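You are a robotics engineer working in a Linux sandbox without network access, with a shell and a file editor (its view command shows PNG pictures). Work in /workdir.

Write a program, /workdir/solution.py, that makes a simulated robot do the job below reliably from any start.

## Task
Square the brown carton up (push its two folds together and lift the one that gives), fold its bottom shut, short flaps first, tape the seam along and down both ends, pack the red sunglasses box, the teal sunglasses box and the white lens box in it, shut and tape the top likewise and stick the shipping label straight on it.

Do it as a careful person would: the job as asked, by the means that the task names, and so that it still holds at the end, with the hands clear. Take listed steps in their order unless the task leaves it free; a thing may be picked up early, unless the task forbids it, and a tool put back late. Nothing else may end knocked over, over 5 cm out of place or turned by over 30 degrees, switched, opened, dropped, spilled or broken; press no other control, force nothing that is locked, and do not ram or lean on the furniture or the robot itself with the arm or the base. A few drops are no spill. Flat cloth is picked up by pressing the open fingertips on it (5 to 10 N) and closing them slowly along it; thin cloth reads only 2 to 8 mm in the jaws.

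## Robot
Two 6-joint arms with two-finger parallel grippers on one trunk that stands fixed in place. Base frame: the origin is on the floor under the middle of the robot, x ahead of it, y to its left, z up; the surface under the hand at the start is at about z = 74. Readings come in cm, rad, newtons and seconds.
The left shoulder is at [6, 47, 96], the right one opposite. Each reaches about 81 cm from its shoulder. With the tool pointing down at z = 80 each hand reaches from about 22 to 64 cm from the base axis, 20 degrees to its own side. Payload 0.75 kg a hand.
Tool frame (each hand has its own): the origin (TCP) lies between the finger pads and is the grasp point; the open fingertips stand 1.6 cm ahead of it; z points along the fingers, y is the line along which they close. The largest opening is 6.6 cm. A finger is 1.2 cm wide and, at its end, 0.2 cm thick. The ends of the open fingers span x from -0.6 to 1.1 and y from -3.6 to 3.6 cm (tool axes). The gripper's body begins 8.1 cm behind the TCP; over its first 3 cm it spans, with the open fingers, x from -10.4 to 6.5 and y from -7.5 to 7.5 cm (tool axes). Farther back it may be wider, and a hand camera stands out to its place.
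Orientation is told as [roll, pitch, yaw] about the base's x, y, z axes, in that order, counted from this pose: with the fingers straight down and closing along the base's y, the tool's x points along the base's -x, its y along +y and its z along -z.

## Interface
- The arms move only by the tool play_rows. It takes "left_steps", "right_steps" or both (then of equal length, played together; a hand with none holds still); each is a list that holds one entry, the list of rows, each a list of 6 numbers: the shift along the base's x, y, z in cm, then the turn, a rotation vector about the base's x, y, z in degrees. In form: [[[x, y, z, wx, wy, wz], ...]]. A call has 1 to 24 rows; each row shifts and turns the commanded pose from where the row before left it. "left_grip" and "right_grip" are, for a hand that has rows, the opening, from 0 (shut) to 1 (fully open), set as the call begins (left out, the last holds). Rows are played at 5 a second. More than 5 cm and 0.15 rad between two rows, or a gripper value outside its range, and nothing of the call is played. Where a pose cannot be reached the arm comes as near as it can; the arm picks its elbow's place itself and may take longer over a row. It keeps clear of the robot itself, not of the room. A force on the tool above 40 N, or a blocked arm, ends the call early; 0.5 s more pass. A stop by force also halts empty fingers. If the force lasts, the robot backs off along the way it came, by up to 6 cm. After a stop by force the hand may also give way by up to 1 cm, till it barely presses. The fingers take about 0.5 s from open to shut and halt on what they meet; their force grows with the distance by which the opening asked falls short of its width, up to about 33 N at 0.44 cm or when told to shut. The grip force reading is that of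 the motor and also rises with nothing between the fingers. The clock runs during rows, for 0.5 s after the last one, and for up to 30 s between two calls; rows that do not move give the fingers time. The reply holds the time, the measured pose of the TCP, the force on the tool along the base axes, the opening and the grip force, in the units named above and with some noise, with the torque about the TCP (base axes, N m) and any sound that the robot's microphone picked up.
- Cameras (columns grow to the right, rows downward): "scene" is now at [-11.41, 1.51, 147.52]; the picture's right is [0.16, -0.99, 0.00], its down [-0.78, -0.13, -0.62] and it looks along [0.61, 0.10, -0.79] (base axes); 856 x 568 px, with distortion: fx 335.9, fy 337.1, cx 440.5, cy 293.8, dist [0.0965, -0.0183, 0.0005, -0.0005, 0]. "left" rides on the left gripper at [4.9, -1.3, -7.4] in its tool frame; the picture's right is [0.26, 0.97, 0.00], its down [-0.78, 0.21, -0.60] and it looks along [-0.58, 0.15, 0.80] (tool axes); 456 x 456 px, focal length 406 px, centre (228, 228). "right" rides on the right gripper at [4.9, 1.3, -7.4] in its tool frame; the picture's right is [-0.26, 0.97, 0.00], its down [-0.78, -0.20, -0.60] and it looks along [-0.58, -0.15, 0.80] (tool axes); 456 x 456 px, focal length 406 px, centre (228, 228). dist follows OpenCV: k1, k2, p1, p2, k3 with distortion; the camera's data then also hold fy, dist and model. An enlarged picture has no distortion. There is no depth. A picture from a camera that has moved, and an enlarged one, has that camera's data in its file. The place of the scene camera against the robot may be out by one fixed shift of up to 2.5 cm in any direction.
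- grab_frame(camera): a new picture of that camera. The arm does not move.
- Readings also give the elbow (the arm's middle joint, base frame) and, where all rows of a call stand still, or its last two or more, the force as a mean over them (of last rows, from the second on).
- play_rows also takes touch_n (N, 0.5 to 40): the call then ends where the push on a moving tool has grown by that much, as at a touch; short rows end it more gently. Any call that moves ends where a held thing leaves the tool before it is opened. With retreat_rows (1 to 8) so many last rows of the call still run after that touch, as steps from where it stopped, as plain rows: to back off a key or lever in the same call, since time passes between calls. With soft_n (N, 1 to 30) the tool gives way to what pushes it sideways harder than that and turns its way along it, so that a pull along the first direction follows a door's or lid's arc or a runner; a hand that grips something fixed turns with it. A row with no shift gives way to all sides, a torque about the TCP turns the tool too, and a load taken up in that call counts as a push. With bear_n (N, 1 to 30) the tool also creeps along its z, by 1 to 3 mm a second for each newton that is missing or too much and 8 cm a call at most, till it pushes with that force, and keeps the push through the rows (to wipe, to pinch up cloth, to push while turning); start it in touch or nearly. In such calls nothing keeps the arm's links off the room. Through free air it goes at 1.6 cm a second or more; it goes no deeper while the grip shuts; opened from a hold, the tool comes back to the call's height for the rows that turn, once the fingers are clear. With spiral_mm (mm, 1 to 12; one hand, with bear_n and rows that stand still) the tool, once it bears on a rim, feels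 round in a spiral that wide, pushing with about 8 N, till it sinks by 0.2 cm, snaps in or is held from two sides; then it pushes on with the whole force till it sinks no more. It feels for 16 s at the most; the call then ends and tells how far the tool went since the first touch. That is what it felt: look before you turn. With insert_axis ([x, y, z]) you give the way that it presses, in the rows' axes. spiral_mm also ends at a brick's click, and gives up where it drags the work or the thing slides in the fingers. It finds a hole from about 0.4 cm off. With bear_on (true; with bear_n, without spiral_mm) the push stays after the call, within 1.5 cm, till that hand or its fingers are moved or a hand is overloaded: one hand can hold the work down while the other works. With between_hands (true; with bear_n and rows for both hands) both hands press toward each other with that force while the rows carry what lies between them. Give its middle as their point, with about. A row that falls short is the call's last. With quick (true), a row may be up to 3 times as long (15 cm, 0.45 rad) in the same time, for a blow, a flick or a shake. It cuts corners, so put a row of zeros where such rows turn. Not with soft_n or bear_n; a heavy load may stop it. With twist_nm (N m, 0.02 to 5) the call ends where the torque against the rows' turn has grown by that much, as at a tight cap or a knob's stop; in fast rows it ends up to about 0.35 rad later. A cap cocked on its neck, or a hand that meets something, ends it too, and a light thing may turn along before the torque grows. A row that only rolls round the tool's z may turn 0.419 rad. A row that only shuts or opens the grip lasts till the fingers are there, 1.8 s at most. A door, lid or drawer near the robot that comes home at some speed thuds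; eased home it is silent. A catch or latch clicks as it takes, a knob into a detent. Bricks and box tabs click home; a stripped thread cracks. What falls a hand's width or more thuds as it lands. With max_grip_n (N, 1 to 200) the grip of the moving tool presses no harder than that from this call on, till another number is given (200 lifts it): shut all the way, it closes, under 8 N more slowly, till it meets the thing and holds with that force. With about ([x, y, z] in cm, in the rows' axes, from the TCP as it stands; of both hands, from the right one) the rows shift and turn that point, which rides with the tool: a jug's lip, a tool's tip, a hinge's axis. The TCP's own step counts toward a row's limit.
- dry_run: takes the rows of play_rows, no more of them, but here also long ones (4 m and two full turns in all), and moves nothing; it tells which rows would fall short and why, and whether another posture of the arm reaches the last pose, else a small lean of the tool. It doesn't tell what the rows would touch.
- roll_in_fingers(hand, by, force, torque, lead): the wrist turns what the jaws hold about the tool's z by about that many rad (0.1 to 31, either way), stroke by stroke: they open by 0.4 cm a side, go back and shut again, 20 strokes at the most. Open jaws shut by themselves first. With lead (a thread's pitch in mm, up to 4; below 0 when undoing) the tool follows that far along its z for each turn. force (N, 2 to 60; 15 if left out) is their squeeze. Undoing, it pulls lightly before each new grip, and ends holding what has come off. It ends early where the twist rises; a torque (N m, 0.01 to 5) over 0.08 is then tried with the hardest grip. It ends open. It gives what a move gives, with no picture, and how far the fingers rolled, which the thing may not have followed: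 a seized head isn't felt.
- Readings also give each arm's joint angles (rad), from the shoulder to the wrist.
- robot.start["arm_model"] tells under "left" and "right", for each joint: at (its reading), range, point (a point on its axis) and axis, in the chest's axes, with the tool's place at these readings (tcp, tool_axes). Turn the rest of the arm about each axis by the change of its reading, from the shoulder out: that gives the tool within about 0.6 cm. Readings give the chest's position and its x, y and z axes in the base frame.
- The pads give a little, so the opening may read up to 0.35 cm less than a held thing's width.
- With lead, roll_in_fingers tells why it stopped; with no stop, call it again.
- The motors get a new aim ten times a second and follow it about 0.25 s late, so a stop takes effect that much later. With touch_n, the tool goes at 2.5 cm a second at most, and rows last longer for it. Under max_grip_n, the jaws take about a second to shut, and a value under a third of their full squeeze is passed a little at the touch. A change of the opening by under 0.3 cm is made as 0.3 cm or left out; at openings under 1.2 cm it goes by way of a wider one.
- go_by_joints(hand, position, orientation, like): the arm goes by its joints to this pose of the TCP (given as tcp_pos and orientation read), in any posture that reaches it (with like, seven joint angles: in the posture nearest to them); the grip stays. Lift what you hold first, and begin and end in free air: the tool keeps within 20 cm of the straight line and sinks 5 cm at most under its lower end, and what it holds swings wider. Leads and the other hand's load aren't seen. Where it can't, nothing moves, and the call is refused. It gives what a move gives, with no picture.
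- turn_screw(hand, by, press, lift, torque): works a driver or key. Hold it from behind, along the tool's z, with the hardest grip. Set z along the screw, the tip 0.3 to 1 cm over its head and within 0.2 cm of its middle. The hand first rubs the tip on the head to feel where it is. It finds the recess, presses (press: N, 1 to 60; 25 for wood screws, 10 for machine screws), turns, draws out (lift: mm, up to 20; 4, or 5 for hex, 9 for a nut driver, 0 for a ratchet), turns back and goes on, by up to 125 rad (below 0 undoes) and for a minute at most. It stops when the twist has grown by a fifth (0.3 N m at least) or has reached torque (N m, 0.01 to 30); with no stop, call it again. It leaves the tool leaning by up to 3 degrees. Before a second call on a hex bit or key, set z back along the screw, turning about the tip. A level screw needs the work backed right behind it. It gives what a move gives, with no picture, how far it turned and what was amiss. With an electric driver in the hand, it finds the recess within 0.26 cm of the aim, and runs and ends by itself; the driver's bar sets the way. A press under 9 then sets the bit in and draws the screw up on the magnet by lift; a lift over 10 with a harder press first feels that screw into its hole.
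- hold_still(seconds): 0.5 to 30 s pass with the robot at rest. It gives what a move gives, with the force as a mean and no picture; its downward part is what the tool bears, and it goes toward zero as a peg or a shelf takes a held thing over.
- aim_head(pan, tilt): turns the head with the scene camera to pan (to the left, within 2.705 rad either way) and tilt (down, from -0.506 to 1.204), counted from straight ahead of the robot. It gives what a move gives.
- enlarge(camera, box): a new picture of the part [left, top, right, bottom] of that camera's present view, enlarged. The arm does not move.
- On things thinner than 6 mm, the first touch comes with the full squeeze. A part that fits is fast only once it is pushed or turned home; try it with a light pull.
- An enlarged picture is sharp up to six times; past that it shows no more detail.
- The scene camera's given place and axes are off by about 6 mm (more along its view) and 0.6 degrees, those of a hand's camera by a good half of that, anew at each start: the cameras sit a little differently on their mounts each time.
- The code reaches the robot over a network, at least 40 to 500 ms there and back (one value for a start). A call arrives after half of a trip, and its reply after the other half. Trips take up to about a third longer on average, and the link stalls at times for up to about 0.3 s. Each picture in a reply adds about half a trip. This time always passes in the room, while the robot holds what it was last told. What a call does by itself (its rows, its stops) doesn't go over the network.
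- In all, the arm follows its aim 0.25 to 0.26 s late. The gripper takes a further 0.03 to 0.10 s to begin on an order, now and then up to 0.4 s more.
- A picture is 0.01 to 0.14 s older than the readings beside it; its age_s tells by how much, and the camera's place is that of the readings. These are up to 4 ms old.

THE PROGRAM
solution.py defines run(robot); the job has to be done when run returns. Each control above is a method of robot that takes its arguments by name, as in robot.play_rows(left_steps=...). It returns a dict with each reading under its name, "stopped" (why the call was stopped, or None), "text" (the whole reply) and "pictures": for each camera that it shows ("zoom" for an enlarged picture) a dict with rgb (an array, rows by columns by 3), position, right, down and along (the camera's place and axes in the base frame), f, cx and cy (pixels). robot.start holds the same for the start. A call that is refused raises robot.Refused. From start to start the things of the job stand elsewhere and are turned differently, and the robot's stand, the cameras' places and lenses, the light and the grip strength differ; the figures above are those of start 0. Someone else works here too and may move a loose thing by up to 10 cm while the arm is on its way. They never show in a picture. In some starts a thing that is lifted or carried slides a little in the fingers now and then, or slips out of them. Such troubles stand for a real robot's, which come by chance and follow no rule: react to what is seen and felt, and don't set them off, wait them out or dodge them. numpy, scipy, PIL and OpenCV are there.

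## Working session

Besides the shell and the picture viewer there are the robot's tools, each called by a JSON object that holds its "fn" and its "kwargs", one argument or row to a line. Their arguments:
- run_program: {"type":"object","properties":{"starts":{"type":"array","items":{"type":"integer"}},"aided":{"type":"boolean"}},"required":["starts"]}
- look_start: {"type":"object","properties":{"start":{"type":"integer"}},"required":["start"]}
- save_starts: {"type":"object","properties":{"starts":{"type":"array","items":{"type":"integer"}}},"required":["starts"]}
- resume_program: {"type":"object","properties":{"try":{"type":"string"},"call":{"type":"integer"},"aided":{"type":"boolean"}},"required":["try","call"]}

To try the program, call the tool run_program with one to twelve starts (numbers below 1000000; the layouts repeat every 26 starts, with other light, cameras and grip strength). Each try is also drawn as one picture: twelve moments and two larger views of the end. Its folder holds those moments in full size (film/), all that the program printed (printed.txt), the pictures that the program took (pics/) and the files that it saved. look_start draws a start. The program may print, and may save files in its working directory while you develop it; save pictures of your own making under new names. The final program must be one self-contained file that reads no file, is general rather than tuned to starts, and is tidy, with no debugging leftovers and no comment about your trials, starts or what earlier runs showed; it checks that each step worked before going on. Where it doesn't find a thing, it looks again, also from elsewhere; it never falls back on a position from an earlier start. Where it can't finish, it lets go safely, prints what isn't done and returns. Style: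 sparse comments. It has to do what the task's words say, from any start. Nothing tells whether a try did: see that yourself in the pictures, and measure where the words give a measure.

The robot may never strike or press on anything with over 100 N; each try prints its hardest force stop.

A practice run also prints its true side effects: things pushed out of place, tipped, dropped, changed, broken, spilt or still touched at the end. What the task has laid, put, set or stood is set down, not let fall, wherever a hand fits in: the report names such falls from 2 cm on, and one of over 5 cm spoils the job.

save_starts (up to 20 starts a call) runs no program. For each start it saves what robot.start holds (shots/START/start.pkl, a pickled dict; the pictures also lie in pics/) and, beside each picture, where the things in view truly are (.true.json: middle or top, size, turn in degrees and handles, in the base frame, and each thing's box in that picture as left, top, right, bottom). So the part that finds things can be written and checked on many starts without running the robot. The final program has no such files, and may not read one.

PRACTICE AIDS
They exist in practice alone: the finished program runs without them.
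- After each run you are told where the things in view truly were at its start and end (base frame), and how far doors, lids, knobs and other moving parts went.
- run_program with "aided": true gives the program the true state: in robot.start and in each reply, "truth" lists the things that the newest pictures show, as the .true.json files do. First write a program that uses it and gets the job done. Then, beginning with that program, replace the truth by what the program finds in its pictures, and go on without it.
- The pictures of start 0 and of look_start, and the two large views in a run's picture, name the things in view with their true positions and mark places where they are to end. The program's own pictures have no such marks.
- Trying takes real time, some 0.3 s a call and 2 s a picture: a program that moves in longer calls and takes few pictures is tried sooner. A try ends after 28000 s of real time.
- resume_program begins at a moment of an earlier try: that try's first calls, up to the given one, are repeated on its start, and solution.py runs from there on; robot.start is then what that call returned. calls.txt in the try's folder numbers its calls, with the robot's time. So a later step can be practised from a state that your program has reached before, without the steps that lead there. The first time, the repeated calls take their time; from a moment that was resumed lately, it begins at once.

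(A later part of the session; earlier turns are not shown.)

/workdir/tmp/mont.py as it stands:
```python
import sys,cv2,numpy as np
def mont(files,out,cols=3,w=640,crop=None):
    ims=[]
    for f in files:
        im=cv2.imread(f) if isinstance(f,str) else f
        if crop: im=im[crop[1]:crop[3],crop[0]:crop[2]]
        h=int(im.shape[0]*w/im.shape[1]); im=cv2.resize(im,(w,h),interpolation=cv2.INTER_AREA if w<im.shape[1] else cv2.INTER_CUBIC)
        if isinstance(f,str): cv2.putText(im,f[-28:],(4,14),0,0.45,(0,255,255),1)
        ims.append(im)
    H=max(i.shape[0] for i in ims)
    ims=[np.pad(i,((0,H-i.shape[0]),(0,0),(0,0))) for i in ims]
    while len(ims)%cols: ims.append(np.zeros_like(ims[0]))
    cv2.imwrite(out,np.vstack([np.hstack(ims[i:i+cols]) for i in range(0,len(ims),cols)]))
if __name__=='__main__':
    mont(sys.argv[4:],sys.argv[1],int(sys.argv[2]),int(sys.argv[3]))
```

```bash
cd /workdir && cat src/50_job.py
```

```text
# ---------------------------------------------------------------- the job

REST = {"left": (vec(27, 52, 108), DOWN), "right": (vec(27, -52, 108), DOWN)}


def slope(R, way):
    """How far the shut fingers' face toward way overhangs (above 0) or slopes back, for each cm of height."""
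    edges = np.array([(x, y, -1) for x in (0.16, -0.4) for y in (-0.45, 0.45)]) @ R.T
    return (edges @ way / np.maximum(edges[:, 2], 0.05)).max()


def arc(pose_at, start, end, step=12.0):
    return [pose_at(t) for t in np.linspace(start, end, int(abs(end - start) / step) + 2)[1:]]


class Job:
    def __init__(self, robot):
        self.rig = Rig(robot)
        self.eye = Eye(self.rig)
        self.items, self.carton = {}, None

    # ------------------------------------------------------------ moving about

    def around(self, *without):
        """All that the arms have to keep clear of."""
        found = [*STAND, block((self.near + 58, 0, TABLE), np.eye(3), (20, 200, 56))]
        for name, item in self.items.items():
            if name not in without:
                found += item.blocks()
        return found + ([] if "carton" in without or self.carton is None else self.carton.blocks())

    def plan(self, side, options, blocks, gap=0.0, others=None):
        best = choose(side, options, blocks, gap, others)
        if best is None or best[0] < 0:
            raise NoWay("the %s arm finds no way to work there" % side)
        note("plan", side, round(best[0], 2), best[-1] if isinstance(best[-1], tuple) else "")
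        return best[1] if len(best) == 2 else best[1:]

    @property
    def place(self):
        return vec(np.clip(self.near + 17, 41, 46), -12, 0)

    @property
    def packing_place(self):
        x = max(33, self.near + 11)
        return Carton(vec(x, 47 - np.sqrt(55.5 ** 2 - (x - 6) ** 2), ON_BOTTOM), heading(-60))

    def enter(self, side, path, gap=None):
        self.rig.travel(side, path, self.around(), gap)

    def rest(self, *sides):
        for side in sides or SIDES:
            self.enter(side, [REST[side]])

    # ------------------------------------------------------------ the boxes

    def take(self, name, side, grasp):
        """Takes a box and lifts it."""
        rig = self.rig
        self.enter(side, [self.items[name].held(grasp, lift) for lift in (7, 0)], OPEN)
        for _ in range(4):
            item = self.items[name] = self.eye.box(name, self.items[name], side)
            rig.move({side: item.held(grasp, 4)}, speed=6)
            rig.settle(side, item.held(grasp, 4)[0])
            rig.touch(side, (item.held(grasp, 0.5)[0] - rig.pose(side)[0])[2] * EZ, 9)
            off = rig.pose(side)[0] - item.held(grasp)[0]
            note("take", name, item.axes.T @ off, rig.force(side))
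            if off[2] < 1.1:
                rig.grip(side, 0, max_grip_n=10)
                rig.grip(side, 0)
                note("gap", rig.gap(side))
                if abs(rig.gap(side) - item.size[1]) < 0.6:
                    rig.nudge(side, 8 * EZ, speed=10)
                    rig.load[side] = self.items.pop(name).balls(grasp)
                    return
                rig.grip(side, OPEN)
            rig.move({side: item.held(grasp, 7)}, speed=6)
        raise Trouble("the %s box can't be taken" % name)

    def set_down(self, side, pose):
        """Lowers what the hand holds until it is borne, and lets go."""
        rig = self.rig
        rig.move({side: shifted(pose, 1.8 * EZ)}, speed=5)
        rig.touch(side, (pose[0][2] - 1.5 - rig.pose(side)[0][2]) * EZ)
        note("set down", rig.pose(side)[0] - pose[0])
        rig.grip(side, OPEN)
        rig.load[side] = np.zeros((0, 4))

    def handy(self, name, item):
        """Whether the left hand could take a box from there with the carton standing ready for it."""
        blocks = self.around(name, "carton") + self.packing_place.blocks()
        return any(merit("left", [item.held(grasp, 7), item.held(grasp)], blocks, OPEN, floor=1.2) > 1.2
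                   for grasp in (tip(-0.2 * EZ, leaning(flip, 40 * (name == "white"))) for flip in (0, 180)))

    def park(self, name, zones):
        """Moves a box out of the zones, to where the left hand can take it from above."""
        item, blocks, rig = self.items[name], self.around(name), self.rig
        holds = []
        for side, (cost, grasp) in product(SIDES, item.grasps(skew=True)):
            m = merit(side, [item.held(grasp, 7), item.held(grasp)], blocks, OPEN, floor=0)
            holds += [(cost - min(m, 1.2) + 0.5 * (side == "right"), side, grasp)] * int(m > 0)
        holds.sort(key=lambda h: h[0])
        others = [b for n, i in self.items.items() if n != name for b in i.blocks()]
        spots = []
        for x, y, yaw in product(np.arange(self.near + 2, 60, 1.5), np.arange(self.edge - 2.5, 0, -1.5), range(0, 180, 15)):
            spot = Item((x, y), yaw, item.size)
            rim, far = spot.outline(), norm(spot.centre[:2] - SHOULDER["left"][:2])
            if far < 57 and rim[:, 0].min() > max(self.near, 21.5) and rim[:, 1].max() < self.edge and min(distance(rim, b).min() for b in zones) > 0:
                room = min(distance(rim, b).min() for b in others)
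                spots += [(max(0, far - 50) / 6 - min(room, 3.5) - rim[:, 1].min() / 8 + rim[:, 0].max() / 30, spot)] * int(room > 1.6)
        best = None
        for cost, spot in sorted(spots, key=lambda s: s[0])[::3]:
            if best is not None and cost + holds[0][0] > best[0] or not self.handy(name, spot):
                continue
            for (more, side, grasp), half in product(holds[:10] + holds[10::6], (0, 180)):
                goal = Item(spot.centre, spot.yaw + half, item.size)
                total = cost + more + abs(wrap(goal.yaw - item.yaw)) / 300
                if (best is None or total < best[0]) and merit(side, [goal.held(grasp, 7), goal.held(grasp)], blocks, OPEN, floor=0.5) > 0.5:
                    best = total, side, grasp, goal
        if best is None:
            raise Trouble("no room for the %s box" % name)
        _, side, grasp, goal = best
        note("park", name, side, grasp[1][:, 2] @ item.axes.T @ item.axes, goal.centre, goal.yaw)
        self.take(name, side, grasp)
        self.enter(side, [goal.held(grasp, 7), goal.held(grasp)])
        self.set_down(side, goal.held(grasp))
        rig.nudge(side, 8 * EZ)
        self.items[name] = goal
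        self.rest(side)

    def pack(self, name, lane):
        """Lays a long box beside a long wall (lane 1 or -1) at the left end, or the short one (lane 0) at the right end.

        The hand only fits the middle of the carton, so the long boxes go in tilted."""
        K, rig, item = self.carton, self.rig, self.items[name]
        a = K.a * (1 if K.a[1] < 0 else -1)
        way, side = (-a, lane * np.cross(EZ, a)) if lane else (a, np.cross(EZ, a))
        tilt, half = 21 * abs(lane), item.size / 2
        floor = level(K.middle, TABLE + 2 * K.BOARD + half[2] * cos(tilt) + half[1] * sin(tilt)) + 10.9 * sin(tilt) * side
        far, low = K.LONG - half[0], 1.5 if lane else 5.5
        stations = [(2 if lane else 0, 20.5), (far - 2, low), (far + 0.5, low), (far + 0.5, 0)]
        inner = K.blocks() + [block(level(K.middle - 4 * a, TABLE), K.axes, (16, 17, 10))] * (lane == 0)
        options = []
        for (cost, grasp), flip in product(item.grasps(), (0, 180)):
            A = turn(np.cross(side, EZ), tilt) @ turn(EZ, azimuth(a) + flip)
            inside = [(floor + d * way + z * EZ + A @ grasp[0], A @ grasp[1]) for d, z in stations]
            room = min(clearance(arm_balls("left", *pose, OPEN), inner) for pose in between([shifted(pose, -0.5 * way) for pose in inside]))
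            if room > -0.8 and merit("left", [item.held(grasp, 7), item.held(grasp)], self.around(name), OPEN, floor=0.3) > 0.3:
                options.append((cost / 2 - 3 * min(room, 0.8), inside, grasp, (round(room, 1), grasp[1][:, 2].round(2), flip)))
        path, grasp, _ = self.plan("left", options, self.around(name, "carton"), OPEN)
        self.take(name, "left", grasp)
        self.enter("left", path)
        self.eye.show("over carton")
        rig.move({"left": path[1]}, speed=6)
        rig.settle("left", path[1][0])
        rig.nudge("left", 2.5 * way, speed=3)
        self.eye.show("inside")
        for dodge in (0, 1.2, -2.4):
            if dodge:
                rig.nudge("left", 2 * EZ + dodge * side)
            down = path[3][0][2] - 1.5 - rig.pose("left")[0][2]
            rig.touch("left", down * EZ + 0.8 * way)
            note("set down", (rig.pose("left")[0] - path[3][0]) @ np.c_[way, side, EZ])
            if rig.pose("left")[0][2] < path[3][0][2] + 1.3:
                break
        rig.grip("left", OPEN)
        rig.load["left"] = np.zeros((0, 4))
        rig.move({"left": [shifted(rig.aim["left"], 6 * EZ), shifted(path[0], 1 * EZ)]}, speed=8)

    # ------------------------------------------------------------ the flat carton

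    def flat_spot(self):
        """The nearest place for the flat carton from which it can be opened and taken up."""
        K = self.carton
        fixed = [b for b in self.around("carton", *BOXES)]
        spots = []
        for dx, dy, twist in product(range(0, 17, 2), range(0, 15, 2), range(-10, 31, 5)):
            goal = Item(K.middle + (dx, dy, 0), K.yaw + twist, FLAT)
            rims = [Item(K.middle + t * vec(dx, dy, 0), K.yaw + t * twist, FLAT).outline() for t in (0.5, 1)]
            room = min(distance(np.vstack(rims), b).min() for b in fixed)
            fold, flap = goal.at(-20.5, -2.5, 0), goal.at(4, -11.4, 0)
            cost = max(0, 37 - flap[0]) + max(0, norm(level(fold - SHOULDER["left"], 0)) - 68) + max(0, abs(goal.yaw + 82) - 14) / 4
            moved = np.hypot(dx, dy) + abs(twist) / 2
            if abs(twist) <= 2.5 * np.hypot(dx, dy):
                spots.append((cost + (moved / 8 + 1.5 + 3 * max(0, 2 - room) if moved else 0), goal))
        return min(spots, key=lambda s: s[0])[1]

    def work_zones(self):
        P = self.packing_place
        return [block(level(self.place, TABLE), turn(EZ, SEAM), (31, 27, 20)), block(level(P.middle, TABLE), P.axes, (28.5, 21.5, 20))]

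    def make_room(self, goal):
        K = self.carton
        zones = [goal.block(2), block(goal.at(-27, -2.5, 0), goal.axes, (14, 15, 20)), *self.work_zones()]
        if norm(level(goal.centre - K.middle, 0)) > 1:
            zones.append(Item((K.middle + goal.centre) / 2, (K.yaw + goal.yaw) / 2, FLAT).block(2))
        for name in sorted(BOXES, key=lambda n: -self.items[n].centre[1]):
            item = self.items[name]
            if min(distance(item.outline(), b).min() for b in zones) < -0.5 or not self.handy(name, item):
                self.park(name, zones)

    def shift_flat(self, goal):
        """Drags the flat carton along the table under the open fingertips."""
        K, rig = self.carton, self.rig
        p, way, Q = level(K.middle, TABLE + 1.2), level(goal.centre - K.middle, 0), turn(EZ, goal.yaw - K.yaw)
        options = []
        for roll, lean in product(range(0, 360, 30), (0, 15, 30, -15, -30)):
            R = leaning(K.yaw + roll, lean)
            options.append((abs(lean) / 30, [tip(p + 7 * EZ, R), tip(p, R), tip(p + way, Q @ R), tip(p + way + 7 * EZ, Q @ R)]))
        path = self.plan("right", options, self.around("carton"), 6.0)
        self.enter("right", path, 6.0)
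        rig.move({"right": shifted(path[1], 1.5 * EZ)}, speed=8)
        rig.touch("right", -4 * EZ)
        rig.move({"right": shifted(path[2], rig.aim["right"][0] - path[1][0])}, speed=5, bear_n=6)
        rig.nudge("right", 7 * EZ)

    def open_up(self, height):
        """Pushes the folds together and lifts the right one. The height of that push has to be right within millimetres."""
        K, rig = self.carton, self.rig
        a, foot = K.a, K.foot + 2.5 * K.up
        stop, start, crease = foot - 13.2 * a, foot + 30.6 * a, foot + 12 * a + 0.4 * EZ
        upright = Carton.lying(K.foot - a, K.yaw, 84).blocks()
        options = []
        for yaw, lean, roll in product(range(-60, 61, 20), (18, 25, 32, 39, 46), range(0, 360, 45)):
            R = leaning(K.yaw + yaw, lean, roll)
            cost = 6 * max(0, -0.12 - slope(R, a)) + abs(yaw) / 200
            for more in (0, 10, 20):
                late = tip(stop, turn(K.up, -more) @ R)
                if cost < 2 and clearance(arm_balls("left", *late), upright) > -0.3:
                    options.append((cost + more / 60, [tip(stop + 8 * EZ, R), tip(stop, R), late]))
                    break
        left = self.plan("left", options, self.around("carton"))

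        def lifting(t):
            R = leaning(K.yaw + 180, np.interp(t, [15, 50, 80], [23, 45, 52]))
            return tip(crease + np.interp(t, [10, 45], [14.3, 15.3]) * (cos(t) * a + sin(t) * EZ), R)

        R = lifting(0)[1]
        self.enter("right", [tip(start + 9 * EZ, R), tip(start, R), lifting(50), lifting(85)], 0)
        self.enter("left", left, 0)
        rig.move({"left": shifted(left[1], 2 * EZ), "right": tip(start + 2.5 * EZ, R)}, speed=8)
        ground = [rig.touch(side, -5 * EZ) for side in SIDES]
        if any(p is None for p in ground):
            raise Trouble("no table beside the carton")
        floor, lift = ground[1][2], height + 0.45

        def lag():
            return (rig.pose("right")[0] - rig.aim["right"][0]) @ a

        for _ in range(6):
            ready = tip(level(start, floor + lift), R)
            rig.move({"right": [tip(level(start, floor - 0.8), R), ready]}, speed=2)
            rig.nudge("right", -5.5 * a, speed=3)
            pushed, above = rig.aim["right"], rig.tip("right")[2] - floor
            note("push", round(above, 2), round(lag(), 2))
            if abs(above - height) < 0.2 and lag() > 1.0:
                rig.move({"right": [shifted(pushed, 4 * EZ), lifting(25), lifting(35)]}, speed=3)
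                note("lift", round(lag(), 2), self.eye.angles())
                if lag() < 2.2:
                    break
                rig.move({"right": [lifting(25), shifted(pushed, 4 * EZ), pushed]}, speed=3)
                height += 0.12
            lift += np.clip(height - above, -0.6, 0.6)
            rig.move({"right": ready}, speed=3)
        else:
            rig.move({side: shifted(rig.aim[side], 8 * EZ) for side in SIDES})
            return
        late = shifted(left[2], rig.aim["left"][0] - left[1][0])
        rig.move({"right": lifting(48)}, speed=5)
        rig.move({"right": lifting(60), "left": late}, speed=5)
        rig.move({"right": arc(lifting, 60, 84)}, speed=5)
        rig.wait(3)
        note("open", self.eye.angles())
        rig.move({"right": arc(lifting, 84, 24)}, speed=8)
        rig.move({"right": [shifted(lifting(14), 5 * a + EZ), shifted(lifting(14), 6 * a + 10 * EZ)]}, speed=8)

    def stand_up(self, goals):
        """Takes the lying carton by its upper flap and stands it on end at one of the goals. A thin tube is first raised against the left fingers."""
        K, rig = self.carton, self.rig
        a, n, out, thin = K.a, K.up, 5.6, K.corner < 65
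        foot = K.foot + thin * min(0.0, (rig.tip("left") - K.foot) @ a + 12.5) * a
        high = TABLE + (30.5 if thin else 26.5)
        options = []
        for goal, dip, aside, k, along in product(goals, range(12, 70, 8), range(-15, 61, 15), (1, -1), (-5,) if thin else (0, 4, 8)):
            flat = tool(turn(EZ, aside) @ -n, k * EZ)

            def held(t, dip, rise=0.0):
                crease = Carton.lying(foot, K.yaw, t).on_flap("long", 1, 0, 0, along) + (rise - 0.2) * EZ
                return crease + out * (cos(dip) * n + sin(dip) * EZ), turn(a, -dip) @ flat

            grip, R = K.on_flap("long", 1, 0, out, along) - 0.2 * EZ, turn(a, -dip) @ flat
            stood = goal.on_flap("long", 1, 0, out, along), goal.axes @ K.axes.T @ flat
            raising = [held(36, (dip + 16) / 2), held(50, 16), held(65, 12, 0.5), held(84, 12, 1)] if thin else [held(K.corner, dip)]
            swung = level(raising[-1][0] + 0.3 * (stood[0] - raising[-1][0]), high), turn(a, -50) @ flat
            path = [(grip + 5 * n + 7 * EZ, R), (grip + 5 * n + 0.5 * EZ, R), (grip, R), held(K.corner, dip), *raising,
                    shifted(raising[-1], 5 * EZ), swung, (level(stood[0], high), stood[1]), shifted(stood, 2.5 * EZ), stood]
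            options.append((dip / 50 + abs(aside) / 120 + along / 15 + goals.index(goal) / 4, path, goal, (dip, aside, k, along, goal.middle, goal.yaw)))
        path, goal, _ = self.plan("right", options, self.around("carton"), 5.5)
        self.enter("right", path, 5.5)
        rig.move({"right": path[1:3]}, speed=7)
        self.eye.show("before pinch")
        rig.move({"right": path[3]}, speed=4, gaps={"right": 0}, max_grip_n=200)
        rig.grip("right", 0)
        note("pinch", rig.gap("right"), self.eye.angles())
        if thin:
            rig.move({"right": path[4:-5]}, speed=6)
            rig.wait(10)
            self.eye.show("raised")
            rig.move({"left": [shifted(rig.aim["left"], 1.5 * EZ - a), shifted(rig.aim["left"], 10 * EZ - 8 * a)], "right": path[-5]})
            self.rest("left")
        rig.move({"right": path[-5:-2]}, speed=10, turning=25)
        self.eye.show("hanging")
        rig.move({"right": path[-2]}, speed=6)
        rig.touch("right", -4.5 * EZ)
        self.eye.show("standing")
        rig.grip("right", 3.0)
        rig.move({"right": backed(rig.aim["right"], 7)})
        self.carton = goal

    # ------------------------------------------------------------ the flaps

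    def ends(self, kind, K=None):
        """Which of two opposite flaps falls to which hand."""
        K = K or self.carton
        k = max((-1, 1), key=lambda k: K.hinge(kind, k)[0][1] - 0.3 * K.hinge(kind, k)[0][0])
        return {"left": (kind, k), "right": (kind, -k)}

    def pair(self, options, blocks, gap):
        """Paths for both hands that keep clear of each other; options gives those of one hand."""
        plans = []
        for first, second in (SIDES, SIDES[::-1]):
            one = choose(first, options(first), blocks, gap)
            two = choose(second, options(second), blocks, gap, [arm_balls(first, *pose, gap) for pose in one[1]])
            plans.append((min(one[0], two[0]), {first: one[1:], second: two[1:]}))
            if plans[-1][0] > 0.8:
                break
        room, plan = max(plans, key=lambda p: p[0])
        note("pair", round(room, 2), [plan[s][-1] for s in SIDES])
        if room < -0.3:
            raise NoWay("the arms find no way to work together there")
        return plan

    def square(self, goal, over=False, error=0.0):
        """Takes the open tube by its short flaps, bends its corners past square if told to, and sets it down square."""
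        K, rig, flaps = self.carton, self.rig, self.ends("short")
        yaw = K.yaw + wrap(goal.yaw - K.yaw, 180)

        def stage(t, corner, lift):
            middle = level(K.middle + t * (goal.middle - K.middle), K.middle[2] + lift)
            return Carton(middle, heading(K.yaw + t * (yaw - K.yaw)), EZ, corner)

        high = 5 if norm(level(goal.middle - K.middle, 0)) + abs(yaw - K.yaw) / 5 > 3 or over else 1.5
        stages = [stage(0, K.corner, 0), stage(0, K.corner, high)]
        if over:
            stages += [stage(0, c, high) for c in np.linspace(K.corner, 134, 6)[1:]] + [stage(0.2, 110, high)]
        stages += [stage(t, 90 - error, high) for t in (0.5, 1)] + [stage(1, 90 - error, 0)]

        def options(side):
            for lean, aside, q in product((0, 8, 16), range(-40, 41, 10), (1, -1)):
                path = []
                for C in stages:
                    _, u, half = C.hinge(*flaps[side])
                    R = tool(sin(lean) * u - cos(lean) * EZ + np.tan(np.radians(aside)) * unit(half), q * (cos(lean) * u + sin(lean) * EZ))
                    path.append((C.on_flap(*flaps[side], -lean, 6.9) + 0.18 * u, R))
                yield lean / 16 + abs(aside) / 60, [backed(path[0], 5.5)] + path + [backed(path[-1], 5.5)], (lean, aside, q)

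        plan = self.pair(options, self.around("carton"), 4.0)
        paths = {s: plan[s][0] for s in SIDES}
        for s in SIDES:
            self.enter(s, paths[s], 5.0)
        rig.move({s: paths[s][1] for s in SIDES}, speed=5)
        for s in SIDES:
            rig.settle(s, paths[s][1][0])
        rig.move({s: rig.aim[s] for s in SIDES}, gaps=dict.fromkeys(SIDES, 0), max_grip_n=200)
        self.eye.show("pinched")
        if over:
            rig.move({s: paths[s][2:8] for s in SIDES}, speed=8, turning=25)
            rig.wait(10)
            self.eye.show("over")
        rig.move({s: paths[s][8 if over else 2:-2] for s in SIDES}, speed=8, turning=25)
        self.eye.show("carried")
        rig.move({s: paths[s][-2] for s in SIDES}, speed=4)
        self.eye.show("down")
        rig.move({s: rig.aim[s] for s in SIDES}, gaps=dict.fromkeys(SIDES, 4.5))
        rig.move({s: paths[s][-1] for s in SIDES})
        self.carton = stages[-1]

    def fold(self, kind, end, along=(0, 0), out=6.3, gap=5.0):
        """Folds two opposite flaps against each other with the outer fingers' pads, so that the carton stays put."""
        K, rig, flaps = self.carton, self.rig, self.ends(kind)
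        blocks = self.around("carton") + [K.flap(*f, t if kind == "short" else 90) for f, t in K.flaps.items() if f[0] != kind]

        def options(side):
            flap = flaps[side]
            _, u, half = K.hinge(*flap)
            for lean, aside, q in product((10, 20, 30), range(-50, 51, 10), (1, -1)):
                R = tool(-EZ + np.tan(np.radians(lean)) * u + np.tan(np.radians(aside)) * unit(half), q * u)

                def pose(t, gap=gap, back=0.0, R=R, q=q):
                    return tip(K.on_flap(*flap, t, out, along[side == "right"]) - back * u + gap / 2 * q * R[:, 1], R)

                ready = pose(K.flaps[flap], OPEN, 2.2)
                yield abs(aside) / 100 + abs(lean - 20) / 30, [shifted(ready, 5.5 * EZ), ready, pose(45), pose(end)], pose, (lean, aside, q)

        plan = self.pair(options, blocks, gap)
        pose, start = {s: plan[s][1] for s in SIDES}, {s: K.flaps[flaps[s]] for s in SIDES}
        for s in SIDES:
            self.enter(s, plan[s][0], OPEN)
        rig.move({s: plan[s][0][1] for s in SIDES}, speed=6)
        rig.move({s: shifted(pose[s](start[s], back=0.3), 0.4 * EZ) for s in SIDES}, speed=3, gaps=dict.fromkeys(SIDES, gap))
        last = 0
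        for part in (0.35, 0.7, 1):
            rig.move({s: [pose[s](start[s] + (end - start[s]) * t) for t in np.linspace(last, part, 4)[1:]] for s in SIDES}, speed=3.5)
            self.eye.show("fold %.1f" % part)
            last = part
        return pose

    def tuck(self, end):
        """Bends both short flaps far into the carton, so that they stay nearly shut."""
        K, rig, flaps = self.carton, self.rig, self.ends("short")
        blocks = self.around("carton") + [K.flap(*f, t) for f, t in K.flaps.items() if f[0] == "long"]

        def options(side):
            flap = flaps[side]
            _, u, half = K.hinge(*flap)
            for lean, aside, roll in product((10, 17, 24), range(-20, 21, 10), range(0, 360, 15)):
                R = tool(-EZ + np.tan(np.radians(lean)) * u + np.tan(np.radians(aside)) * unit(half), half) @ turn(EZ, roll)
                for along in (-2, 0, 2):
                    path = [tip(K.on_flap(*flap, t, 5.6, along), R) for t in (K.flaps[flap], 75, 95, 115, end)]
                    yield abs(aside) / 60 + abs(lean - 17) / 30 + abs(along) / 5, [shifted(path[0], 4 * EZ - u)] + path, (lean, aside, roll, along)

        plan = self.pair(options, blocks, 0.0)
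        paths = {s: plan[s][0] for s in SIDES}
        for s in SIDES:
            self.enter(s, paths[s], 0)
        rig.move({s: paths[s][1:] for s in SIDES}, speed=4)
        self.eye.show("tucked")
        for s in SIDES:
            rig.settle(s, paths[s][-1][0])
        rig.wait(12)
        self.eye.show("held")
        rig.move({s: paths[s][-2::-1] + [backed(paths[s][0], 4)] for s in SIDES}, speed=7)

    def pinches(self, side, m):
        """Ways to bend a long flap by a pinch near the end that falls to this hand."""
        K = self.carton
        k, u, start = self.ends("short")[side][1], K.hinge("long", m)[1], K.flaps["long", m]
        blocks = [K.flap("long", -m, K.flaps["long", -m]), block(K.middle, K.axes, (24, 17, 9))]
        for aside, along, q in product(range(20, 71, 10), (7, 9), (1, -1)):
            path = []
            for t in np.maximum((0, 14, 28, 40, 56, 72), start):
                normal = cos(t) * u - sin(t) * EZ
                z = -cos(aside) * (sin(t) * u + cos(t) * EZ) - sin(aside) * k * K.a
                path.append((K.on_flap("long", m, t, 6.6, k * (along + sin(aside))) + 0.18 * normal, tool(z, q * normal)))
            room = min(clearance(arm_balls(side, *pose, 1.0), blocks) for pose in path)
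            if room > 0:
                yield abs(aside - 45) / 50 - min(room, 1.5), [backed(path[0], 7)] + path + [backed(path[4], 6)], (aside, along, q, round(room, 1))

    def wedges(self, m):
        """Ways to put the open fingers between the short flaps, clear of the long flap that is to be bent."""
        K = self.carton
        for (lean, across), aside in product(((15, 1.8), (22, 2.5), (30, 3.6)), (-10, 0, 10)):
            R = tool(sin(lean) * m * K.b - cos(lean) * EZ + sin(aside) * K.a, K.a)
            down = tip(K.top + across * m * K.b - 3.3 * EZ, R if R[:, 0] @ K.b * m < 0 else R @ turn(EZ, 180))
            yield abs(aside) / 15 + abs(lean - 24) / 20, [shifted(down, 14 * EZ - 2 * m * K.b), shifted(down, 8 * EZ - 0.3 * m * K.b), down]

    def bend_long(self, which, wedged):
        """Bends one of the long flaps in. The first would jam on the short flaps if the other hand did not wedge them down."""
        rig, fixed, plans = self.rig, self.around("carton"), []
        for (side, other), m in product((SIDES, SIDES[::-1]), which):
            room, wedge, away = 2.0, None, [arm_balls(other, *REST[other])]
            if wedged:
                room, wedge = choose(other, self.wedges(m), fixed, OPEN)
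                away = [np.vstack([arm_balls(other, *pose, OPEN) for pose in wedge])] * 5 + away
            pinch = choose(side, self.pinches(side, m), fixed, 3.0, away)
            if pinch:
                note(side, m, round(room, 2), round(pinch[0], 2), pinch[2])
                plans.append((min(room, pinch[0]) + min(pinch[2][3], 1), side, other, m, wedge, pinch[1]))
        _, side, other, m, wedge, pinch = max(plans, key=lambda p: p[0])
        self.enter(other, wedge or [REST[other]], OPEN)
        self.enter(side, pinch, 5.0)
        rig.move({side: pinch[1]}, speed=5)
        rig.settle(side, pinch[1][0])
        rig.grip(side, 0, max_grip_n=200)
        self.eye.show("pinched")
        if wedged:
            rig.move({other: wedge[1:]}, speed=5)
            rig.settle(other, wedge[2][0])
        rig.move({side: [shifted(pose, -0.4 * EZ) for pose in pinch[2:5]]}, speed=4, turning=15)
        self.eye.show("started")
        if wedged:
            rig.move({other: wedge[1::-1]}, speed=8)
            self.rest(other)
        rig.move({side: [shifted(pose, -0.4 * EZ) for pose in pinch[5:7]]}, speed=4, turning=15)
        rig.wait(10)
        self.eye.show("held")
        rig.move({side: pinch[5:3:-1]}, speed=5, turning=20)
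        rig.grip(side, 2.5)
        rig.move({side: backed(pinch[4], 7)})
        return m

    def press_long(self):
        """Presses both long flaps shut for a while, after which one hand can hold them."""
        K, rig, flaps = self.carton, self.rig, self.ends("long")

        def options(side):
            flap = flaps[side]
            _, u, half = K.hinge(*flap)
            for lean, aside, roll in product((20, 30, 40), range(-40, 41, 20), range(0, 360, 30)):
                R = tool(-EZ + np.tan(np.radians(lean)) * u + np.tan(np.radians(aside)) * unit(half), half) @ turn(EZ, roll)
                path = [tip(K.on_flap(*flap, t, 6.2), R) for t in (K.flaps[flap] - 10, 55, 72, 90)]
                yield abs(aside) / 80 + abs(lean - 30) / 30, [shifted(path[0], 6 * EZ - u)] + path, (lean, aside, roll)

        plan = self.pair(options, self.around("carton"), 0.0)
        paths = {s: plan[s][0] for s in SIDES}
        for s in SIDES:
            self.enter(s, paths[s], 0)
        rig.move({s: paths[s][1:-1] + [shifted(paths[s][-1], -1.5 * EZ)] for s in SIDES}, speed=4)
        self.eye.show("pressed")
        rig.wait(12)
        rig.move({s: paths[s][-2::-1] for s in SIDES}, speed=7)
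```

```bash
cd /workdir && cat src/60_tape.py dev/truth.py dev/t10.py dev/t12.py b.sh
```

```text
    # ------------------------------------------------------------ the tape

    def take_gun(self):
        rig = self.rig
        gun = self.items["gun"] = self.eye.gun()
        at = gun.at(*GUN_GRIP), gun.axes @ GUN_TAKEN
        self.enter("right", [shifted(at, 9 * EZ), at], 4.6)
        rig.move({"right": at}, speed=5)
        rig.settle("right", at[0])
        rig.grip("right", 0, max_grip_n=200)
        self.gun_place = self.items.pop("gun"), rig.aim["right"]
        rig.nudge("right", 15 * EZ, speed=5)
        rig.load["right"] = np.c_[(GUN_BALLS[:, :3] - GUN_GRIP) @ GUN_HELD, GUN_BALLS[:, 3]]

    def return_gun(self):
        rig, (gun, at) = self.rig, self.gun_place
        self.enter("right", [shifted(at, 15 * EZ), at])
        rig.move({"right": shifted(at, 6 * EZ)}, speed=6)
        rig.move({"right": at}, speed=2)
        self.eye.show("gun down", gun.centre, 16)
        rig.grip("right", 4.6)
        rig.load["right"], self.items["gun"] = np.zeros((0, 4)), gun
        rig.nudge("right", 10 * EZ, speed=6)

    def hold_seam(self, stroke):
        """Presses both long flaps shut with the left fingers, near the end that is taped last."""
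        rig, (way, across, _) = self.rig, stroke.axes.T
        gun = np.vstack([rig.balls("right", stroke.pose(x, 0, 1, rise), 2.2) for x, rise in ((-13, 100), (-7, 92), (-2, 85))])
        options = []
        for lean, q, x in product((20, 30, 40, 50), (1, -1), (7, 8.5, 10)):
            R = tool(-cos(lean) * EZ - sin(lean) * way, q * across)
            options.append((lean / 60 + (x - 7) / 6, [tip(stroke.place(x, 0, z), R) for z in (9, 3, 0)]))
        hold = self.plan("left", options, self.around("carton"), OPEN, [gun])
        self.enter("left", hold, OPEN)
        rig.move({"left": hold[1]}, speed=5)
        rig.move({"left": shifted(hold[2], 0.5 * EZ)}, speed=3, gaps={"left": 4.0})
        rig.move({"left": shifted(hold[2], -2.2 * EZ)}, speed=3, gaps={"left": 3.0})
        self.carton.flaps = dict.fromkeys(FLAPS, 90.0)

    def hold_beside(self, stroke):
        """Holds the carton down beside the seam."""
        rig, (way, across, _) = self.rig, stroke.axes.T
        gun = np.vstack([rig.balls("right", pose) for pose in stroke.path()[3:]])
        options = []
        for lean, aside, q, x in product((20, 30, 40, 50), range(-30, 31, 15), (1, -1), (-3, 0, 3, 6)):
            R = tool(-cos(lean) * EZ + sin(lean) * across + sin(aside) * way, q * way)
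            options.append((lean / 80 + abs(aside) / 60, [tip(stroke.place(x, -6.3, z), R) for z in (5, 0)]))
        hold = self.plan("left", options, self.around("carton"), 4.0, [gun])
        rig.nudge("left", 4 * EZ + 2 * way, speed=5)
        self.enter("left", hold, 4.0)
        rig.move({"left": shifted(hold[1], -1.6 * EZ)}, speed=4)

    def align(self, stroke):
        stroke.bias[1] = (self.eye.roller(stroke.place(*stroke.read())) - stroke.origin) @ stroke.axes[:, 1] - stroke.read()[1] + stroke.bias[1]

    def lay_tape(self, stroke):
        """Rolls up one end, along the seam and down the other end. The roller's readings tell where the edges are."""
        self.enter("right", stroke.path())
        self.align(stroke)
        for _ in range(3):
            stroke.step(0, 0.8 * np.clip(-6.5 - stroke.read()[2], -8, 8))
        wall = stroke.press(1)
        stroke.climb(-2.0, 1)
        at = stroke.climb(2.4)
        at = stroke.step(wall + 2.9 - at[0], 0.5, 86)
        at = stroke.step(wall + 2.9 - at[0], 2.0 - stroke.aim[2])
        for x, rise in ((wall + 2.9, 86), (wall + 2.9, 86), (wall + 2.1, 86), (-9, 86), (-6, 84), (-3, 82), (0, 75), (3, 66), (6, 55), (8.5, 44), (10, 35)):
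            if at[2] < -2.2:
                raise Trouble("the roller has left the top")
            at = stroke.step(x - at[0], at[2] - stroke.aim[2] + np.interp(rise, [35, 86], [-1.2, 0.0]), rise)
            note("along", at, stroke.aim, self.rig.force("right"))
            if x == -3:
                self.hold_beside(stroke)
                self.align(stroke)
                at = stroke.read()
        top = at[2]
        while at[2] > top - 0.55 and at[0] < stroke.END + 3:
            at = stroke.step(0.6, rise=33)
        note("edge", at, stroke.aim)
        stroke.step(1.5, -2.0)
        stroke.press(-1)
        stroke.climb(top - 7.3, -1)
        stroke.climb(top - 3.0, -1)
        stroke.climb(top + 1.2)
        stroke.step(0, 6)
        self.eye.show("taped", stroke.origin, 20)
        self.rig.nudge("left", 6 * EZ, speed=6)
        self.rest("left")
        self.rig.move({"right": [stroke.pose(x, 0, 9, rise) for x, rise in ((8, 45), (0, 70), (-12, 90))]}, speed=10, turning=20)

    # ------------------------------------------------------------ turning the carton over

    def tip_over(self):
        """Lifts the carton by a top corner of each end, between two finger pads, and rolls it onto its side."""
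        K, rig, ends = self.carton, self.rig, self.ends("short")
        away = K.b * np.sign(K.b[0])
        axis, edge = np.cross(EZ, away), level(self.place - 9.6 * away, TABLE)
        start = K.top - 6.3 * away - 2.3 * EZ
        over = [edge + turn(axis, t - 90) @ (16.8 * away + 15.2 * EZ) for t in (32, 45, 60, 76, 90)]
        steps = [(start, 0), (start + 4 * EZ, 0.25), (level((start + over[0]) / 2, over[0][2] + 1.5), 0.6), (over[0] + 1.5 * EZ, 1)] + [(p, 1) for p in over[1:]]

        def options(side):
            _, u, _ = K.hinge(*ends[side])
            for lean, first, swing, q in product((50,), range(-60, 1, 15), (75, 60, 45, 30), (1, -1)):
                R = tool(sin(lean) * u - cos(lean) * EZ, q * (cos(lean) * u + sin(lean) * EZ))
                turned = [turn(axis, first + t * swing) @ R for _, t in steps]
                path = [tip(p - 12.36 * u + OPEN / 2 * q * S[:, 1], S) for (p, _), S in zip(steps, turned)]
                ready = shifted(path[0], -2.5 * u)
                yield (75 - swing) / 50 + abs(first + 30) / 100, [shifted(ready, 5 * EZ), ready] + path + [shifted(path[-1], -3 * u)], u, (lean, first, swing, q)

        plan = self.pair(options, self.around("carton"), OPEN)
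        paths, inward = ({s: plan[s][i] for s in SIDES} for i in (0, 1))
        for s in SIDES:
            self.enter(s, paths[s], OPEN)
            rig.move({s: paths[s][1]}, speed=6)
            rig.settle(s, paths[s][1][0])
        lag = {s: rig.aim[s][0] - paths[s][1][0] for s in SIDES}

        def span(i):
            return sum((paths[s][i][0] - rig.pose(s)[0]) @ inward[s] for s in SIDES)

        def squeeze(i):
            return sum((rig.aim[s][0] - rig.pose(s)[0]) @ inward[s] for s in SIDES) / 2

        spans = []
        while len(spans) < 3 or spans[-3] - spans[-1] > 0.5 or spans[-1] > 2.5:
            if len(spans) > 10:
                raise Trouble("the carton isn't between the hands")
            rig.move({s: shifted(rig.aim[s], (0.5 if spans else 1.5) * inward[s]) for s in SIDES}, speed=3)
            spans.append(span(2))
            note("span", spans[-1], squeeze(2), rig.force("left"), rig.force("right"))
        lag = {s: rig.aim[s][0] - paths[s][2][0] for s in SIDES}
        for i in range(3, 10):
            rig.move({s: shifted(paths[s][i], lag[s]) for s in SIDES}, speed=4, turning=15)
            self.eye.show("tip %d %.2f %.2f" % (i, span(i), squeeze(i)), K.middle, 24)
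        rig.move({s: shifted(paths[s][-1], lag[s]) for s in SIDES}, speed=3)
        rig.move({s: shifted(rig.aim[s], 7 * EZ) for s in SIDES})
        self.carton = Carton.lying(edge + 13.6 * away, azimuth(away) - 90, 90)


np.set_printoptions(suppress=True, precision=2, linewidth=200)


def note(*a):
    print("  ", *a)


class Eye:
    def __init__(self, rig):
        self.rig, self.T, self.cam = rig, {}, None
        self.take(rig.state)

    def take(self, r):
        self.T.update({t["name"].replace("brown carton ", ""): t for t in r.get("truth", [])})
        return r

    def scene(self):
        self.cam = self.take(self.rig.robot.grab_frame(camera="scene"))["pictures"]["scene"]

    def zoom(self, P, rad):
        if self.cam is None:
            self.scene()
        c = self.cam
        d = np.array(P) - c["position"]
        z = d @ c["along"]
        x, y = d @ c["right"] / z, d @ c["down"] / z
        q = x * x + y * y
        k = 1 + c["dist"][0] * q + c["dist"][1] * q * q
        u, v, r = c["cx"] + c["f"] * x * k, c["cy"] + c["f"] * y * k, rad * c["f"] / z
        return self.take(self.rig.robot.enlarge(camera="scene", box=[int(max(0, u - 1.5 * r)), int(max(0, v - r)), int(min(856, u + 1.5 * r)), int(min(568, v + r))]))["pictures"]["zoom"]

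    def angles(self):
        self.take(self.rig.state)
        return self.brief()

    def brief(self):
        t = self.T.get("brown carton", {})
        return {k.replace("bottom flap", "B").replace("top flap", "T").replace(" ", ""): round(v["now"]) for k, v in sorted(self.T.items())
                if "now" in v and abs(v["now"]) >= 2 and k not in ("back wall", "right wall")}, t.get("centre"), t.get("yaw"), t.get("tilt")

    def show(self, tag, at=None, rad=24):
        self.take(self.rig.state)
        if at is None:
            at = self.c("brown carton") + vec(7, -2, 2)
        self.zoom(at, rad)
        note(tag, *self.brief())

    def c(self, k):
        return vec(*self.T[k]["centre"]) if k in self.T else vec(42, -15, 80)

    def survey(self):
        self.scene()
        names = {"red sunglasses box": "red", "teal sunglasses box": "teal", "white lens box": "white", "red tape gun": "gun", "label feeder": "feeder"}
        return {v: Item(self.c(k), self.T[k]["yaw"], self.T[k]["size"]) for k, v in names.items() if k in self.T}

    def box(self, name, prior, side):
        self.take(self.rig.state)
        t = self.T[[k for k in self.T if k.startswith(name) and k.endswith("box")][0]]
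        return Item(t["centre"], prior.yaw + wrap(t["yaw"] - prior.yaw, 180), prior.size)

    def gun(self):
        self.scene()
        t = self.T["red tape gun"]
        return Item(t["centre"], t["yaw"], GUN)

    def gun_in_hand(self, A0):
        self.take(self.rig.state)
        t = self.T["red tape gun"]
        c, h = vec(*t["centre"]), vec(*t["handles"][0])

        def res(w):
            A = spin(w) @ A0
            return np.r_[(A @ vec(-9.4, -1.75, 0) + c - h) / .05, wrap(azimuth(A[:, 0]) - t["yaw"]) * np.hypot(*A[:2, 0]) / .4, (np.degrees(np.arccos(A[2, 2])) - t["tilt"]) / .4, w / 20]
        w = least_squares(res, np.zeros(3)).x
        return c, spin(w) @ A0, A0.T @ w

    def roller(self, guess):
        p, R = self.rig.pose("right")
        c, A, w = self.gun_in_hand(R @ GUN_HELD.T)
        note("gun err", w.round(), "roller err", c + A @ ROLLER - guess, "gap", self.rig.gap("right"))
        return c + A @ ROLLER

    def lying(self, prior=None):
        self.scene()
        t = self.T["left wall"]
        yaw = azimuth(t["axis"]) + 90
        b = cos(t["now"]) * heading(yaw) + sin(t["now"]) * EZ
        return Carton.lying(self.c("back wall") - 17 * b, wrap(yaw), t["now"])

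    def tipped(self, prior):
        self.T = {}
        self.scene()
        t = self.T["brown carton"]
        yaw = prior.yaw + wrap(t["yaw"] - prior.yaw, 180)
        return Carton.lying(level(t["centre"], TABLE), yaw, 90)

    def standing(self, prior, tag="look"):
        self.T = {}
        self.scene()
        self.show(tag, prior.middle + 3 * EZ)
        corner = ([t["now"] if n != "back wall" else 180 - t["now"] for n, t in self.T.items() if n.endswith(" wall")] + [90])[0]
        front = self.T["brown carton"]
        end = "bottom" if prior.middle[2] > 84 else "top"
        a = heading(front["yaw"])
        b = heading(front["yaw"] + (corner if end == "bottom" else -corner))
        middle = self.c("brown carton") + 8.6 * b
        names = dict(zip(FLAPS, ("left", "right", "front", "back")))
        if a @ prior.a < 0:
            a, names["short", -1], names["short", 1] = -a, "right", "left"
        if np.cross(a, b)[2] < 0:
            b, names["long", -1], names["long", 1] = -b, "back", "front"
        return Carton(level(middle, prior.middle[2]), a, EZ, wrap(azimuth(b) - azimuth(a)),
                      {f: self.T.get("%s %s flap" % (n, end), {"now": prior.flaps[f]})["now"] for f, n in names.items()})


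EDGES = {0: (24, 51), 1: (22.5, 38), 2: (23, 34), 3: (19, 36.5), 4: (18, 28), 5: (29, 45), 6: (18, 43), 7: (24.5, 44), 8: (21, 28), 9: (18, 39), 10: (25, 34.5), 11: (25, 36), 12: (21, 29)}
MIDS = {0: (44, -10), 1: (37, -21), 2: (50, -28), 3: (35, -28), 4: (40, -32), 5: (50, -14), 6: (33, -16), 7: (42, -17), 8: (36, -26), 9: (33, -22), 10: (45, -24), 11: (51, -25), 12: (45, -35)}


def setup(robot, k=None):
    j = Job(robot if type(robot).__name__ == 'Fake' else Logged(robot))
    j.items = j.eye.survey()
    if k is None:
        j.near, j.edge = 22, 30
        j.rest()
        j.items = j.eye.survey()
        j.carton = j.eye.lying()
        k = min(MIDS, key=lambda k: norm(j.carton.middle[:2] - MIDS[k]))
    j.near, j.edge = EDGES[k]
    print("layout", k, list(j.items))
    return j


class Logged:
    """Writes every call to log.txt."""
    def __init__(self, robot):
        self.r, self.start, self.Refused, self.n, self.f, self.rig = robot, robot.start, robot.Refused, 0, open("log.txt", "w"), None

    def __getattr__(self, name):
        def call(**kw):
            s = getattr(self.r, name)(**kw)
            self.n += 1
            line = "%d %s %s" % (self.n, name[:5], {k: (round(v, 2) if isinstance(v, float) else v) for k, v in kw.items() if "steps" not in k and k not in ("position", "orientation", "like", "box")} or "")
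            for side in SIDES:
                if side + "_steps" in kw or kw.get("hand") == side or name == "hold_still":
                    R = Rotation.from_euler("xyz", s[side + "_orientation"]).as_matrix() @ DOWN
                    d = np.sum(kw.get(side + "_steps", [[[0] * 6]])[0], 0)
                    line += " %s d%s tip%s F%s g%.1f" % (side[0].upper(), np.round(d[:3], 1), np.round(vec(*s[side + "_tcp_pos"]) + 1.6 * R[:, 2], 1), np.round(s[side + "_wrist_force"]), s[side + "_finger_gap"])
            self.f.write(line + (" STOP " + str(s["stopped"]) if s.get("stopped") else "") + " " + str(s.get("sound", "") or "") + "\n")
            if "out of reach" in s.get("text", ""):
                self.f.write("   TEXT " + " ".join(l for l in s["text"].splitlines() if "reach" in l)[:600] + str([np.degrees(s[k + "_joint angles"]).round() for k in SIDES]) + "\n")
            self.f.flush()
            return s
        return call


def mark(j, tag):
    """A point to resume from."""
    import pickle
    def flat(o):
        return ("obj", type(o).__name__, o.__dict__) if isinstance(o, (Item, Carton)) else {k: flat(v) for k, v in o.items()} if isinstance(o, dict) else type(o)(map(flat, o)) if type(o) in (tuple, list) else o
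    n = j.rig.robot.n + globals().get("BASE", 0)
    keep = {"job": flat({k: v for k, v in j.__dict__.items() if k not in ("rig", "eye")}), "aim": j.rig.aim, "lost": j.rig.lost, "load": j.rig.load, "n": n,
            "eye": flat({k: v for k, v in j.eye.__dict__.items() if k in ("T", "shift", "mounts", "view")})}
    pickle.dump(keep, open("mark_%s.pkl" % tag, "wb"))
    print("MARK", tag, n)
    j.rig.robot.f.write("MARK %s\n" % tag)


def resumed(robot):
    import pickle, base64
    global BASE
    def back(o):
        if isinstance(o, tuple) and len(o) == 3 and isinstance(o[0], str) and o[0] == "obj":
            x = object.__new__(globals()[o[1]]); x.__dict__.update(o[2]); return x
        return {k: back(v) for k, v in o.items()} if isinstance(o, dict) else type(o)(map(back, o)) if type(o) in (tuple, list) else o
    keep = pickle.loads(base64.b64decode(STATE))
    j = Job(Logged(robot))
    j.__dict__.update(back(keep["job"])); j.eye.__dict__.update(back(keep["eye"]))
    j.rig.aim, j.rig.lost, BASE = keep["aim"], keep["lost"], keep["n"]
    j.rig.load = keep.get("load", j.rig.load)
    return j


def again(j, f, *a):
    for _ in range(5):
        try:
            return f(*a)
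        except Trouble as e:
            print("TROUBLE", e)
            if "no way" in str(e):
                again(j, j.park, a[0], j.work_zones()); continue
            j.rig.load["left"] = np.zeros((0, 4)); j.rig.grip("left", OPEN); j.rig.nudge("left", 5 * EZ); j.rest(); j.items.update(j.eye.survey())


def look(j, tag):
    j.rest(); j.carton = j.eye.standing(j.carton); mark(j, tag)


def run(robot):
    j = resumed(robot); g = j.rig
    for name, lane in (("red", 1), ("teal", -1), ("white", 0)):
        again(j, j.pack, name, lane); look(j, name)
    j.square(Carton(j.place, heading(SEAM))); look(j, "moved")
    pose = j.fold("short", 80); g.wait(5)
    g.move({s: [pose[s](60), pose[s](35, 5, 1), shifted(pose[s](10, 5, 1), 4 * EZ)] for s in SIDES}, speed=6); look(j, "half")
    j.tuck(127); look(j, "shorts")
    m = j.bend_long((-1, 1), True); look(j, "started")
    j.bend_long([-m], False); look(j, "bent")
    j.press_long(); look(j, "longs")


def run(robot):
    j = resumed(robot); g = j.rig
    j.carton = j.eye.standing(j.carton)
    j.items = j.eye.survey()
    t = j.eye.T["shipping label"]; print(t); j.items.setdefault("feeder", Item((60.9, 22.4), -93, (12, 11.8, 7.5)))
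    c = vec(*t["centre"])
    j.eye.zoom(c, 8)
    for lean, yaw, d in ((60, -3, 12), (75, -50, 12)):
        R = leaning(yaw, lean, 180)
        j.enter("left", [(c - 4 * EX - d * R[:, 2] + 0 * EZ, R)], OPEN)
        g.robot.grab_frame(camera="left")
    j.rest()
    s = Stroke(g, j.carton)
    j.take_gun(); j.hold_seam(s); mark(j, "hold")
    j.lay_tape(s); mark(j, "laid")
    j.return_gun(); j.rest(); j.carton = j.eye.standing(j.carton); mark(j, "taped")
#!/bin/bash
# b.sh [-r run mark] files...
cd /workdir
if [ "$1" = "-r" ]; then f=$(ls -d runs/$2*|tail -1)/mark_$3.pkl; shift 3; fi
cat src/[0-9]*.py $@ > solution.py
if [ -n "$f" ]; then echo "STATE = '$(base64 -w0 $f)'" >> solution.py; python3 -c "import pickle;print('resume','$f'.split('/')[1],pickle.load(open('$f','rb'))['n'])"; fi
python3 -m py_compile solution.py
```

```bash
cd /workdir && tail -32 runs/072_start1/log.txt | cut -c1-170; tail -22 runs/072_start1/printed.txt | cut -c1-200; python3 tmp/mont.py tmp/m.png 3 456 runs/072_start1/pics/642_zoom.png runs/072_start1/pics/646_left.png runs/072_start1/pics/650_left.png
```

```text
65 play_  L d[0.  0.  2.5] tip[36.  -0.5 86.2] F[ 0.  0. -2.] g3.0 
66 play_  L d[0.  0.  2.5] tip[36.1 -0.6 88.7] F[-1.  0. -2.] g3.0 
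67 play_ {'left_grip': 0.61} L d[0. 0. 0.] tip[36.1 -0.6 88.7] F[-0. -0. -2.] g4.0 
68 play_  L d[ 7.9  1.9 -1.8] tip[43.   0.7 89.4] F[1. 0. 1.] g4.0 
69 play_  L d[ 0.   0.  -6.6] tip[43.2  0.5 84.7] F[-1.  6. 14.] g4.1 
70 play_  R d[-2.8  4.1 -0.2] tip[ 42.5  -6.8 103.6] F[-0. -3.  6.] g2.2 
71 play_  R d[-3.8  5.3 -0.7] tip[ 38.9  -1.7 102.7] F[-0. -5.  4.] g2.2 
72 play_  R d[-4.2  5.4 -1.8] tip[ 34.8   3.7 100.8] F[-0. -6.  2.] g2.3 
73 play_  R d[-3.4  4.3 -2.7] tip[31.6  7.8 98.3] F[-0. -6.  4.] g2.3 
74 play_  R d[-2.4  3.  -2.9] tip[29.3 10.9 95.4] F[ 1. -8.  4.] g2.4 
75 play_  R d[-0.7  0.  -0.6] tip[28.5 11.  94.9] F[ 1. -7.  4.] g2.4 
76 play_  R d[-0.2  0.  -0.1] tip[28.3 11.  94.9] F[ 1. -1.  4.] g2.4 
77 play_  R d[-0.2  0.  -0.1] tip[28.2 11.  94.9] F[ 1. -1.  4.] g2.4 
78 play_  R d[-0.1  0.  -0.1] tip[28.1 11.  94.9] F[1. 1. 4.] g2.4 
79 play_  R d[-0.1  0.  -0.1] tip[28.  11.  94.8] F[1. 1. 5.] g2.4 
80 play_  R d[-0.1  0.  -0.1] tip[27.8 11.1 94.6] F[ 1. -6.  4.] g2.5 
81 play_  R d[-0.1  0.  -0.1] tip[27.8 11.1 94.5] F[0. 4. 5.] g2.5 
82 play_  R d[-0.   0.  -0.1] tip[27.6 11.  93.9] F[1. 6. 6.] g2.5 
83 play_  R d[-0.6  0.2 -1.9] tip[27.1 11.2 92.6] F[ 1. -6.  5.] g2.7 
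84 play_  R d[ 0.8 -0.   0. ] tip[27.5 11.4 92.4] F[-0.  3.  5.] g2.8 
85 play_  R d[ 0.7 -0.   0. ] tip[28.1 11.3 92.3] F[-2.  3.  4.] g2.8 
86 play_  R d[ 0.6 -0.   0. ] tip[28.6 11.2 92.3] F[-1. -6.  4.] g2.8 
87 play_  R d[ 0.5 -0.   0. ] tip[29.  11.2 92.2] F[-2. -0.  4.] g2.8 
88 play_  R d[ 0.4 -0.   0. ] tip[29.5 11.2 92.2] F[-2. -5.  3.] g2.8 
89 play_  R d[ 0.3 -0.   0. ] tip[29.7 11.1 92.2] F[-1. -6.  4.] g2.8 
90 play_  R d[ 0.2 -0.   0.1] tip[30.  11.1 92.2] F[-0. -3.  2.] g2.8 
91 play_  R d[ 0.2 -0.   0.1] tip[30.  11.1 92.2] F[-2. -7.  3.] g2.8 
92 play_  R d[ 0.2 -0.   0.1] tip[30.3 11.1 92.2] F[-1. -3.  2.] g2.8 
93 play_  R d[ 0.1 -0.   0.1] tip[30.4 11.1 92.2] F[-1. -6.  2.] g2.8 
94 play_  R d[ 0.1 -0.   0.1] tip[30.5 11.  92.1] F[-1. -5.  3.] g2.8 
95 play_  R d[ 0.1 -0.   0.1] tip[30.6 11.1 92.2] F[-1. -2.  3.] g2.8 
96 play_  R d[ 0.1 -0.   0.1] tip[30.6 11.  92. ] F[-0.  5.  3.] g2.8 
   plan left 1.95 
   gun err [-1. -1.  0.] roller err [-0.43 -1.   -0.49] gap 2.19
   along [-0.57  0.95  1.17] [ 0.29  0.4   0.93 75.  ] [-0.3 -3.4  5.7]
   along [2.56 0.5  0.81] [ 3.85 -0.08  0.7  66.  ] [-0.1 -4.6  3.8]
   along [6.16 0.33 0.17] [ 7.29 -0.33  0.08 55.  ] [-0.1 -5.6  2.1]
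   along [ 8.45  0.16 -0.6 ] [ 9.64 -0.49 -0.82 44.  ] [-0.3 -6.4  3.7]
   along [10.11 -0.08 -1.5 ] [11.19 -0.57 -1.8  35.  ] [ 0.8 -7.8  4.3]
   edge [10.64  1.23 -2.31] [15.99 -3.13 -1.8  33.  ]
Traceback (most recent call last):
  File "solution.py", line 1448, in run
    j.lay_tape(s); mark(j, "laid")
    ~~~~~~~~~~^^^
  File "solution.py", line 1190, in lay_tape
    stroke.press(-1)
    ~~~~~~~~~~~~^^^^
  File "solution.py", line 574, in press
    raise Trouble("the roller finds no wall")
<run_path>.Trouble: the roller finds no wall
```

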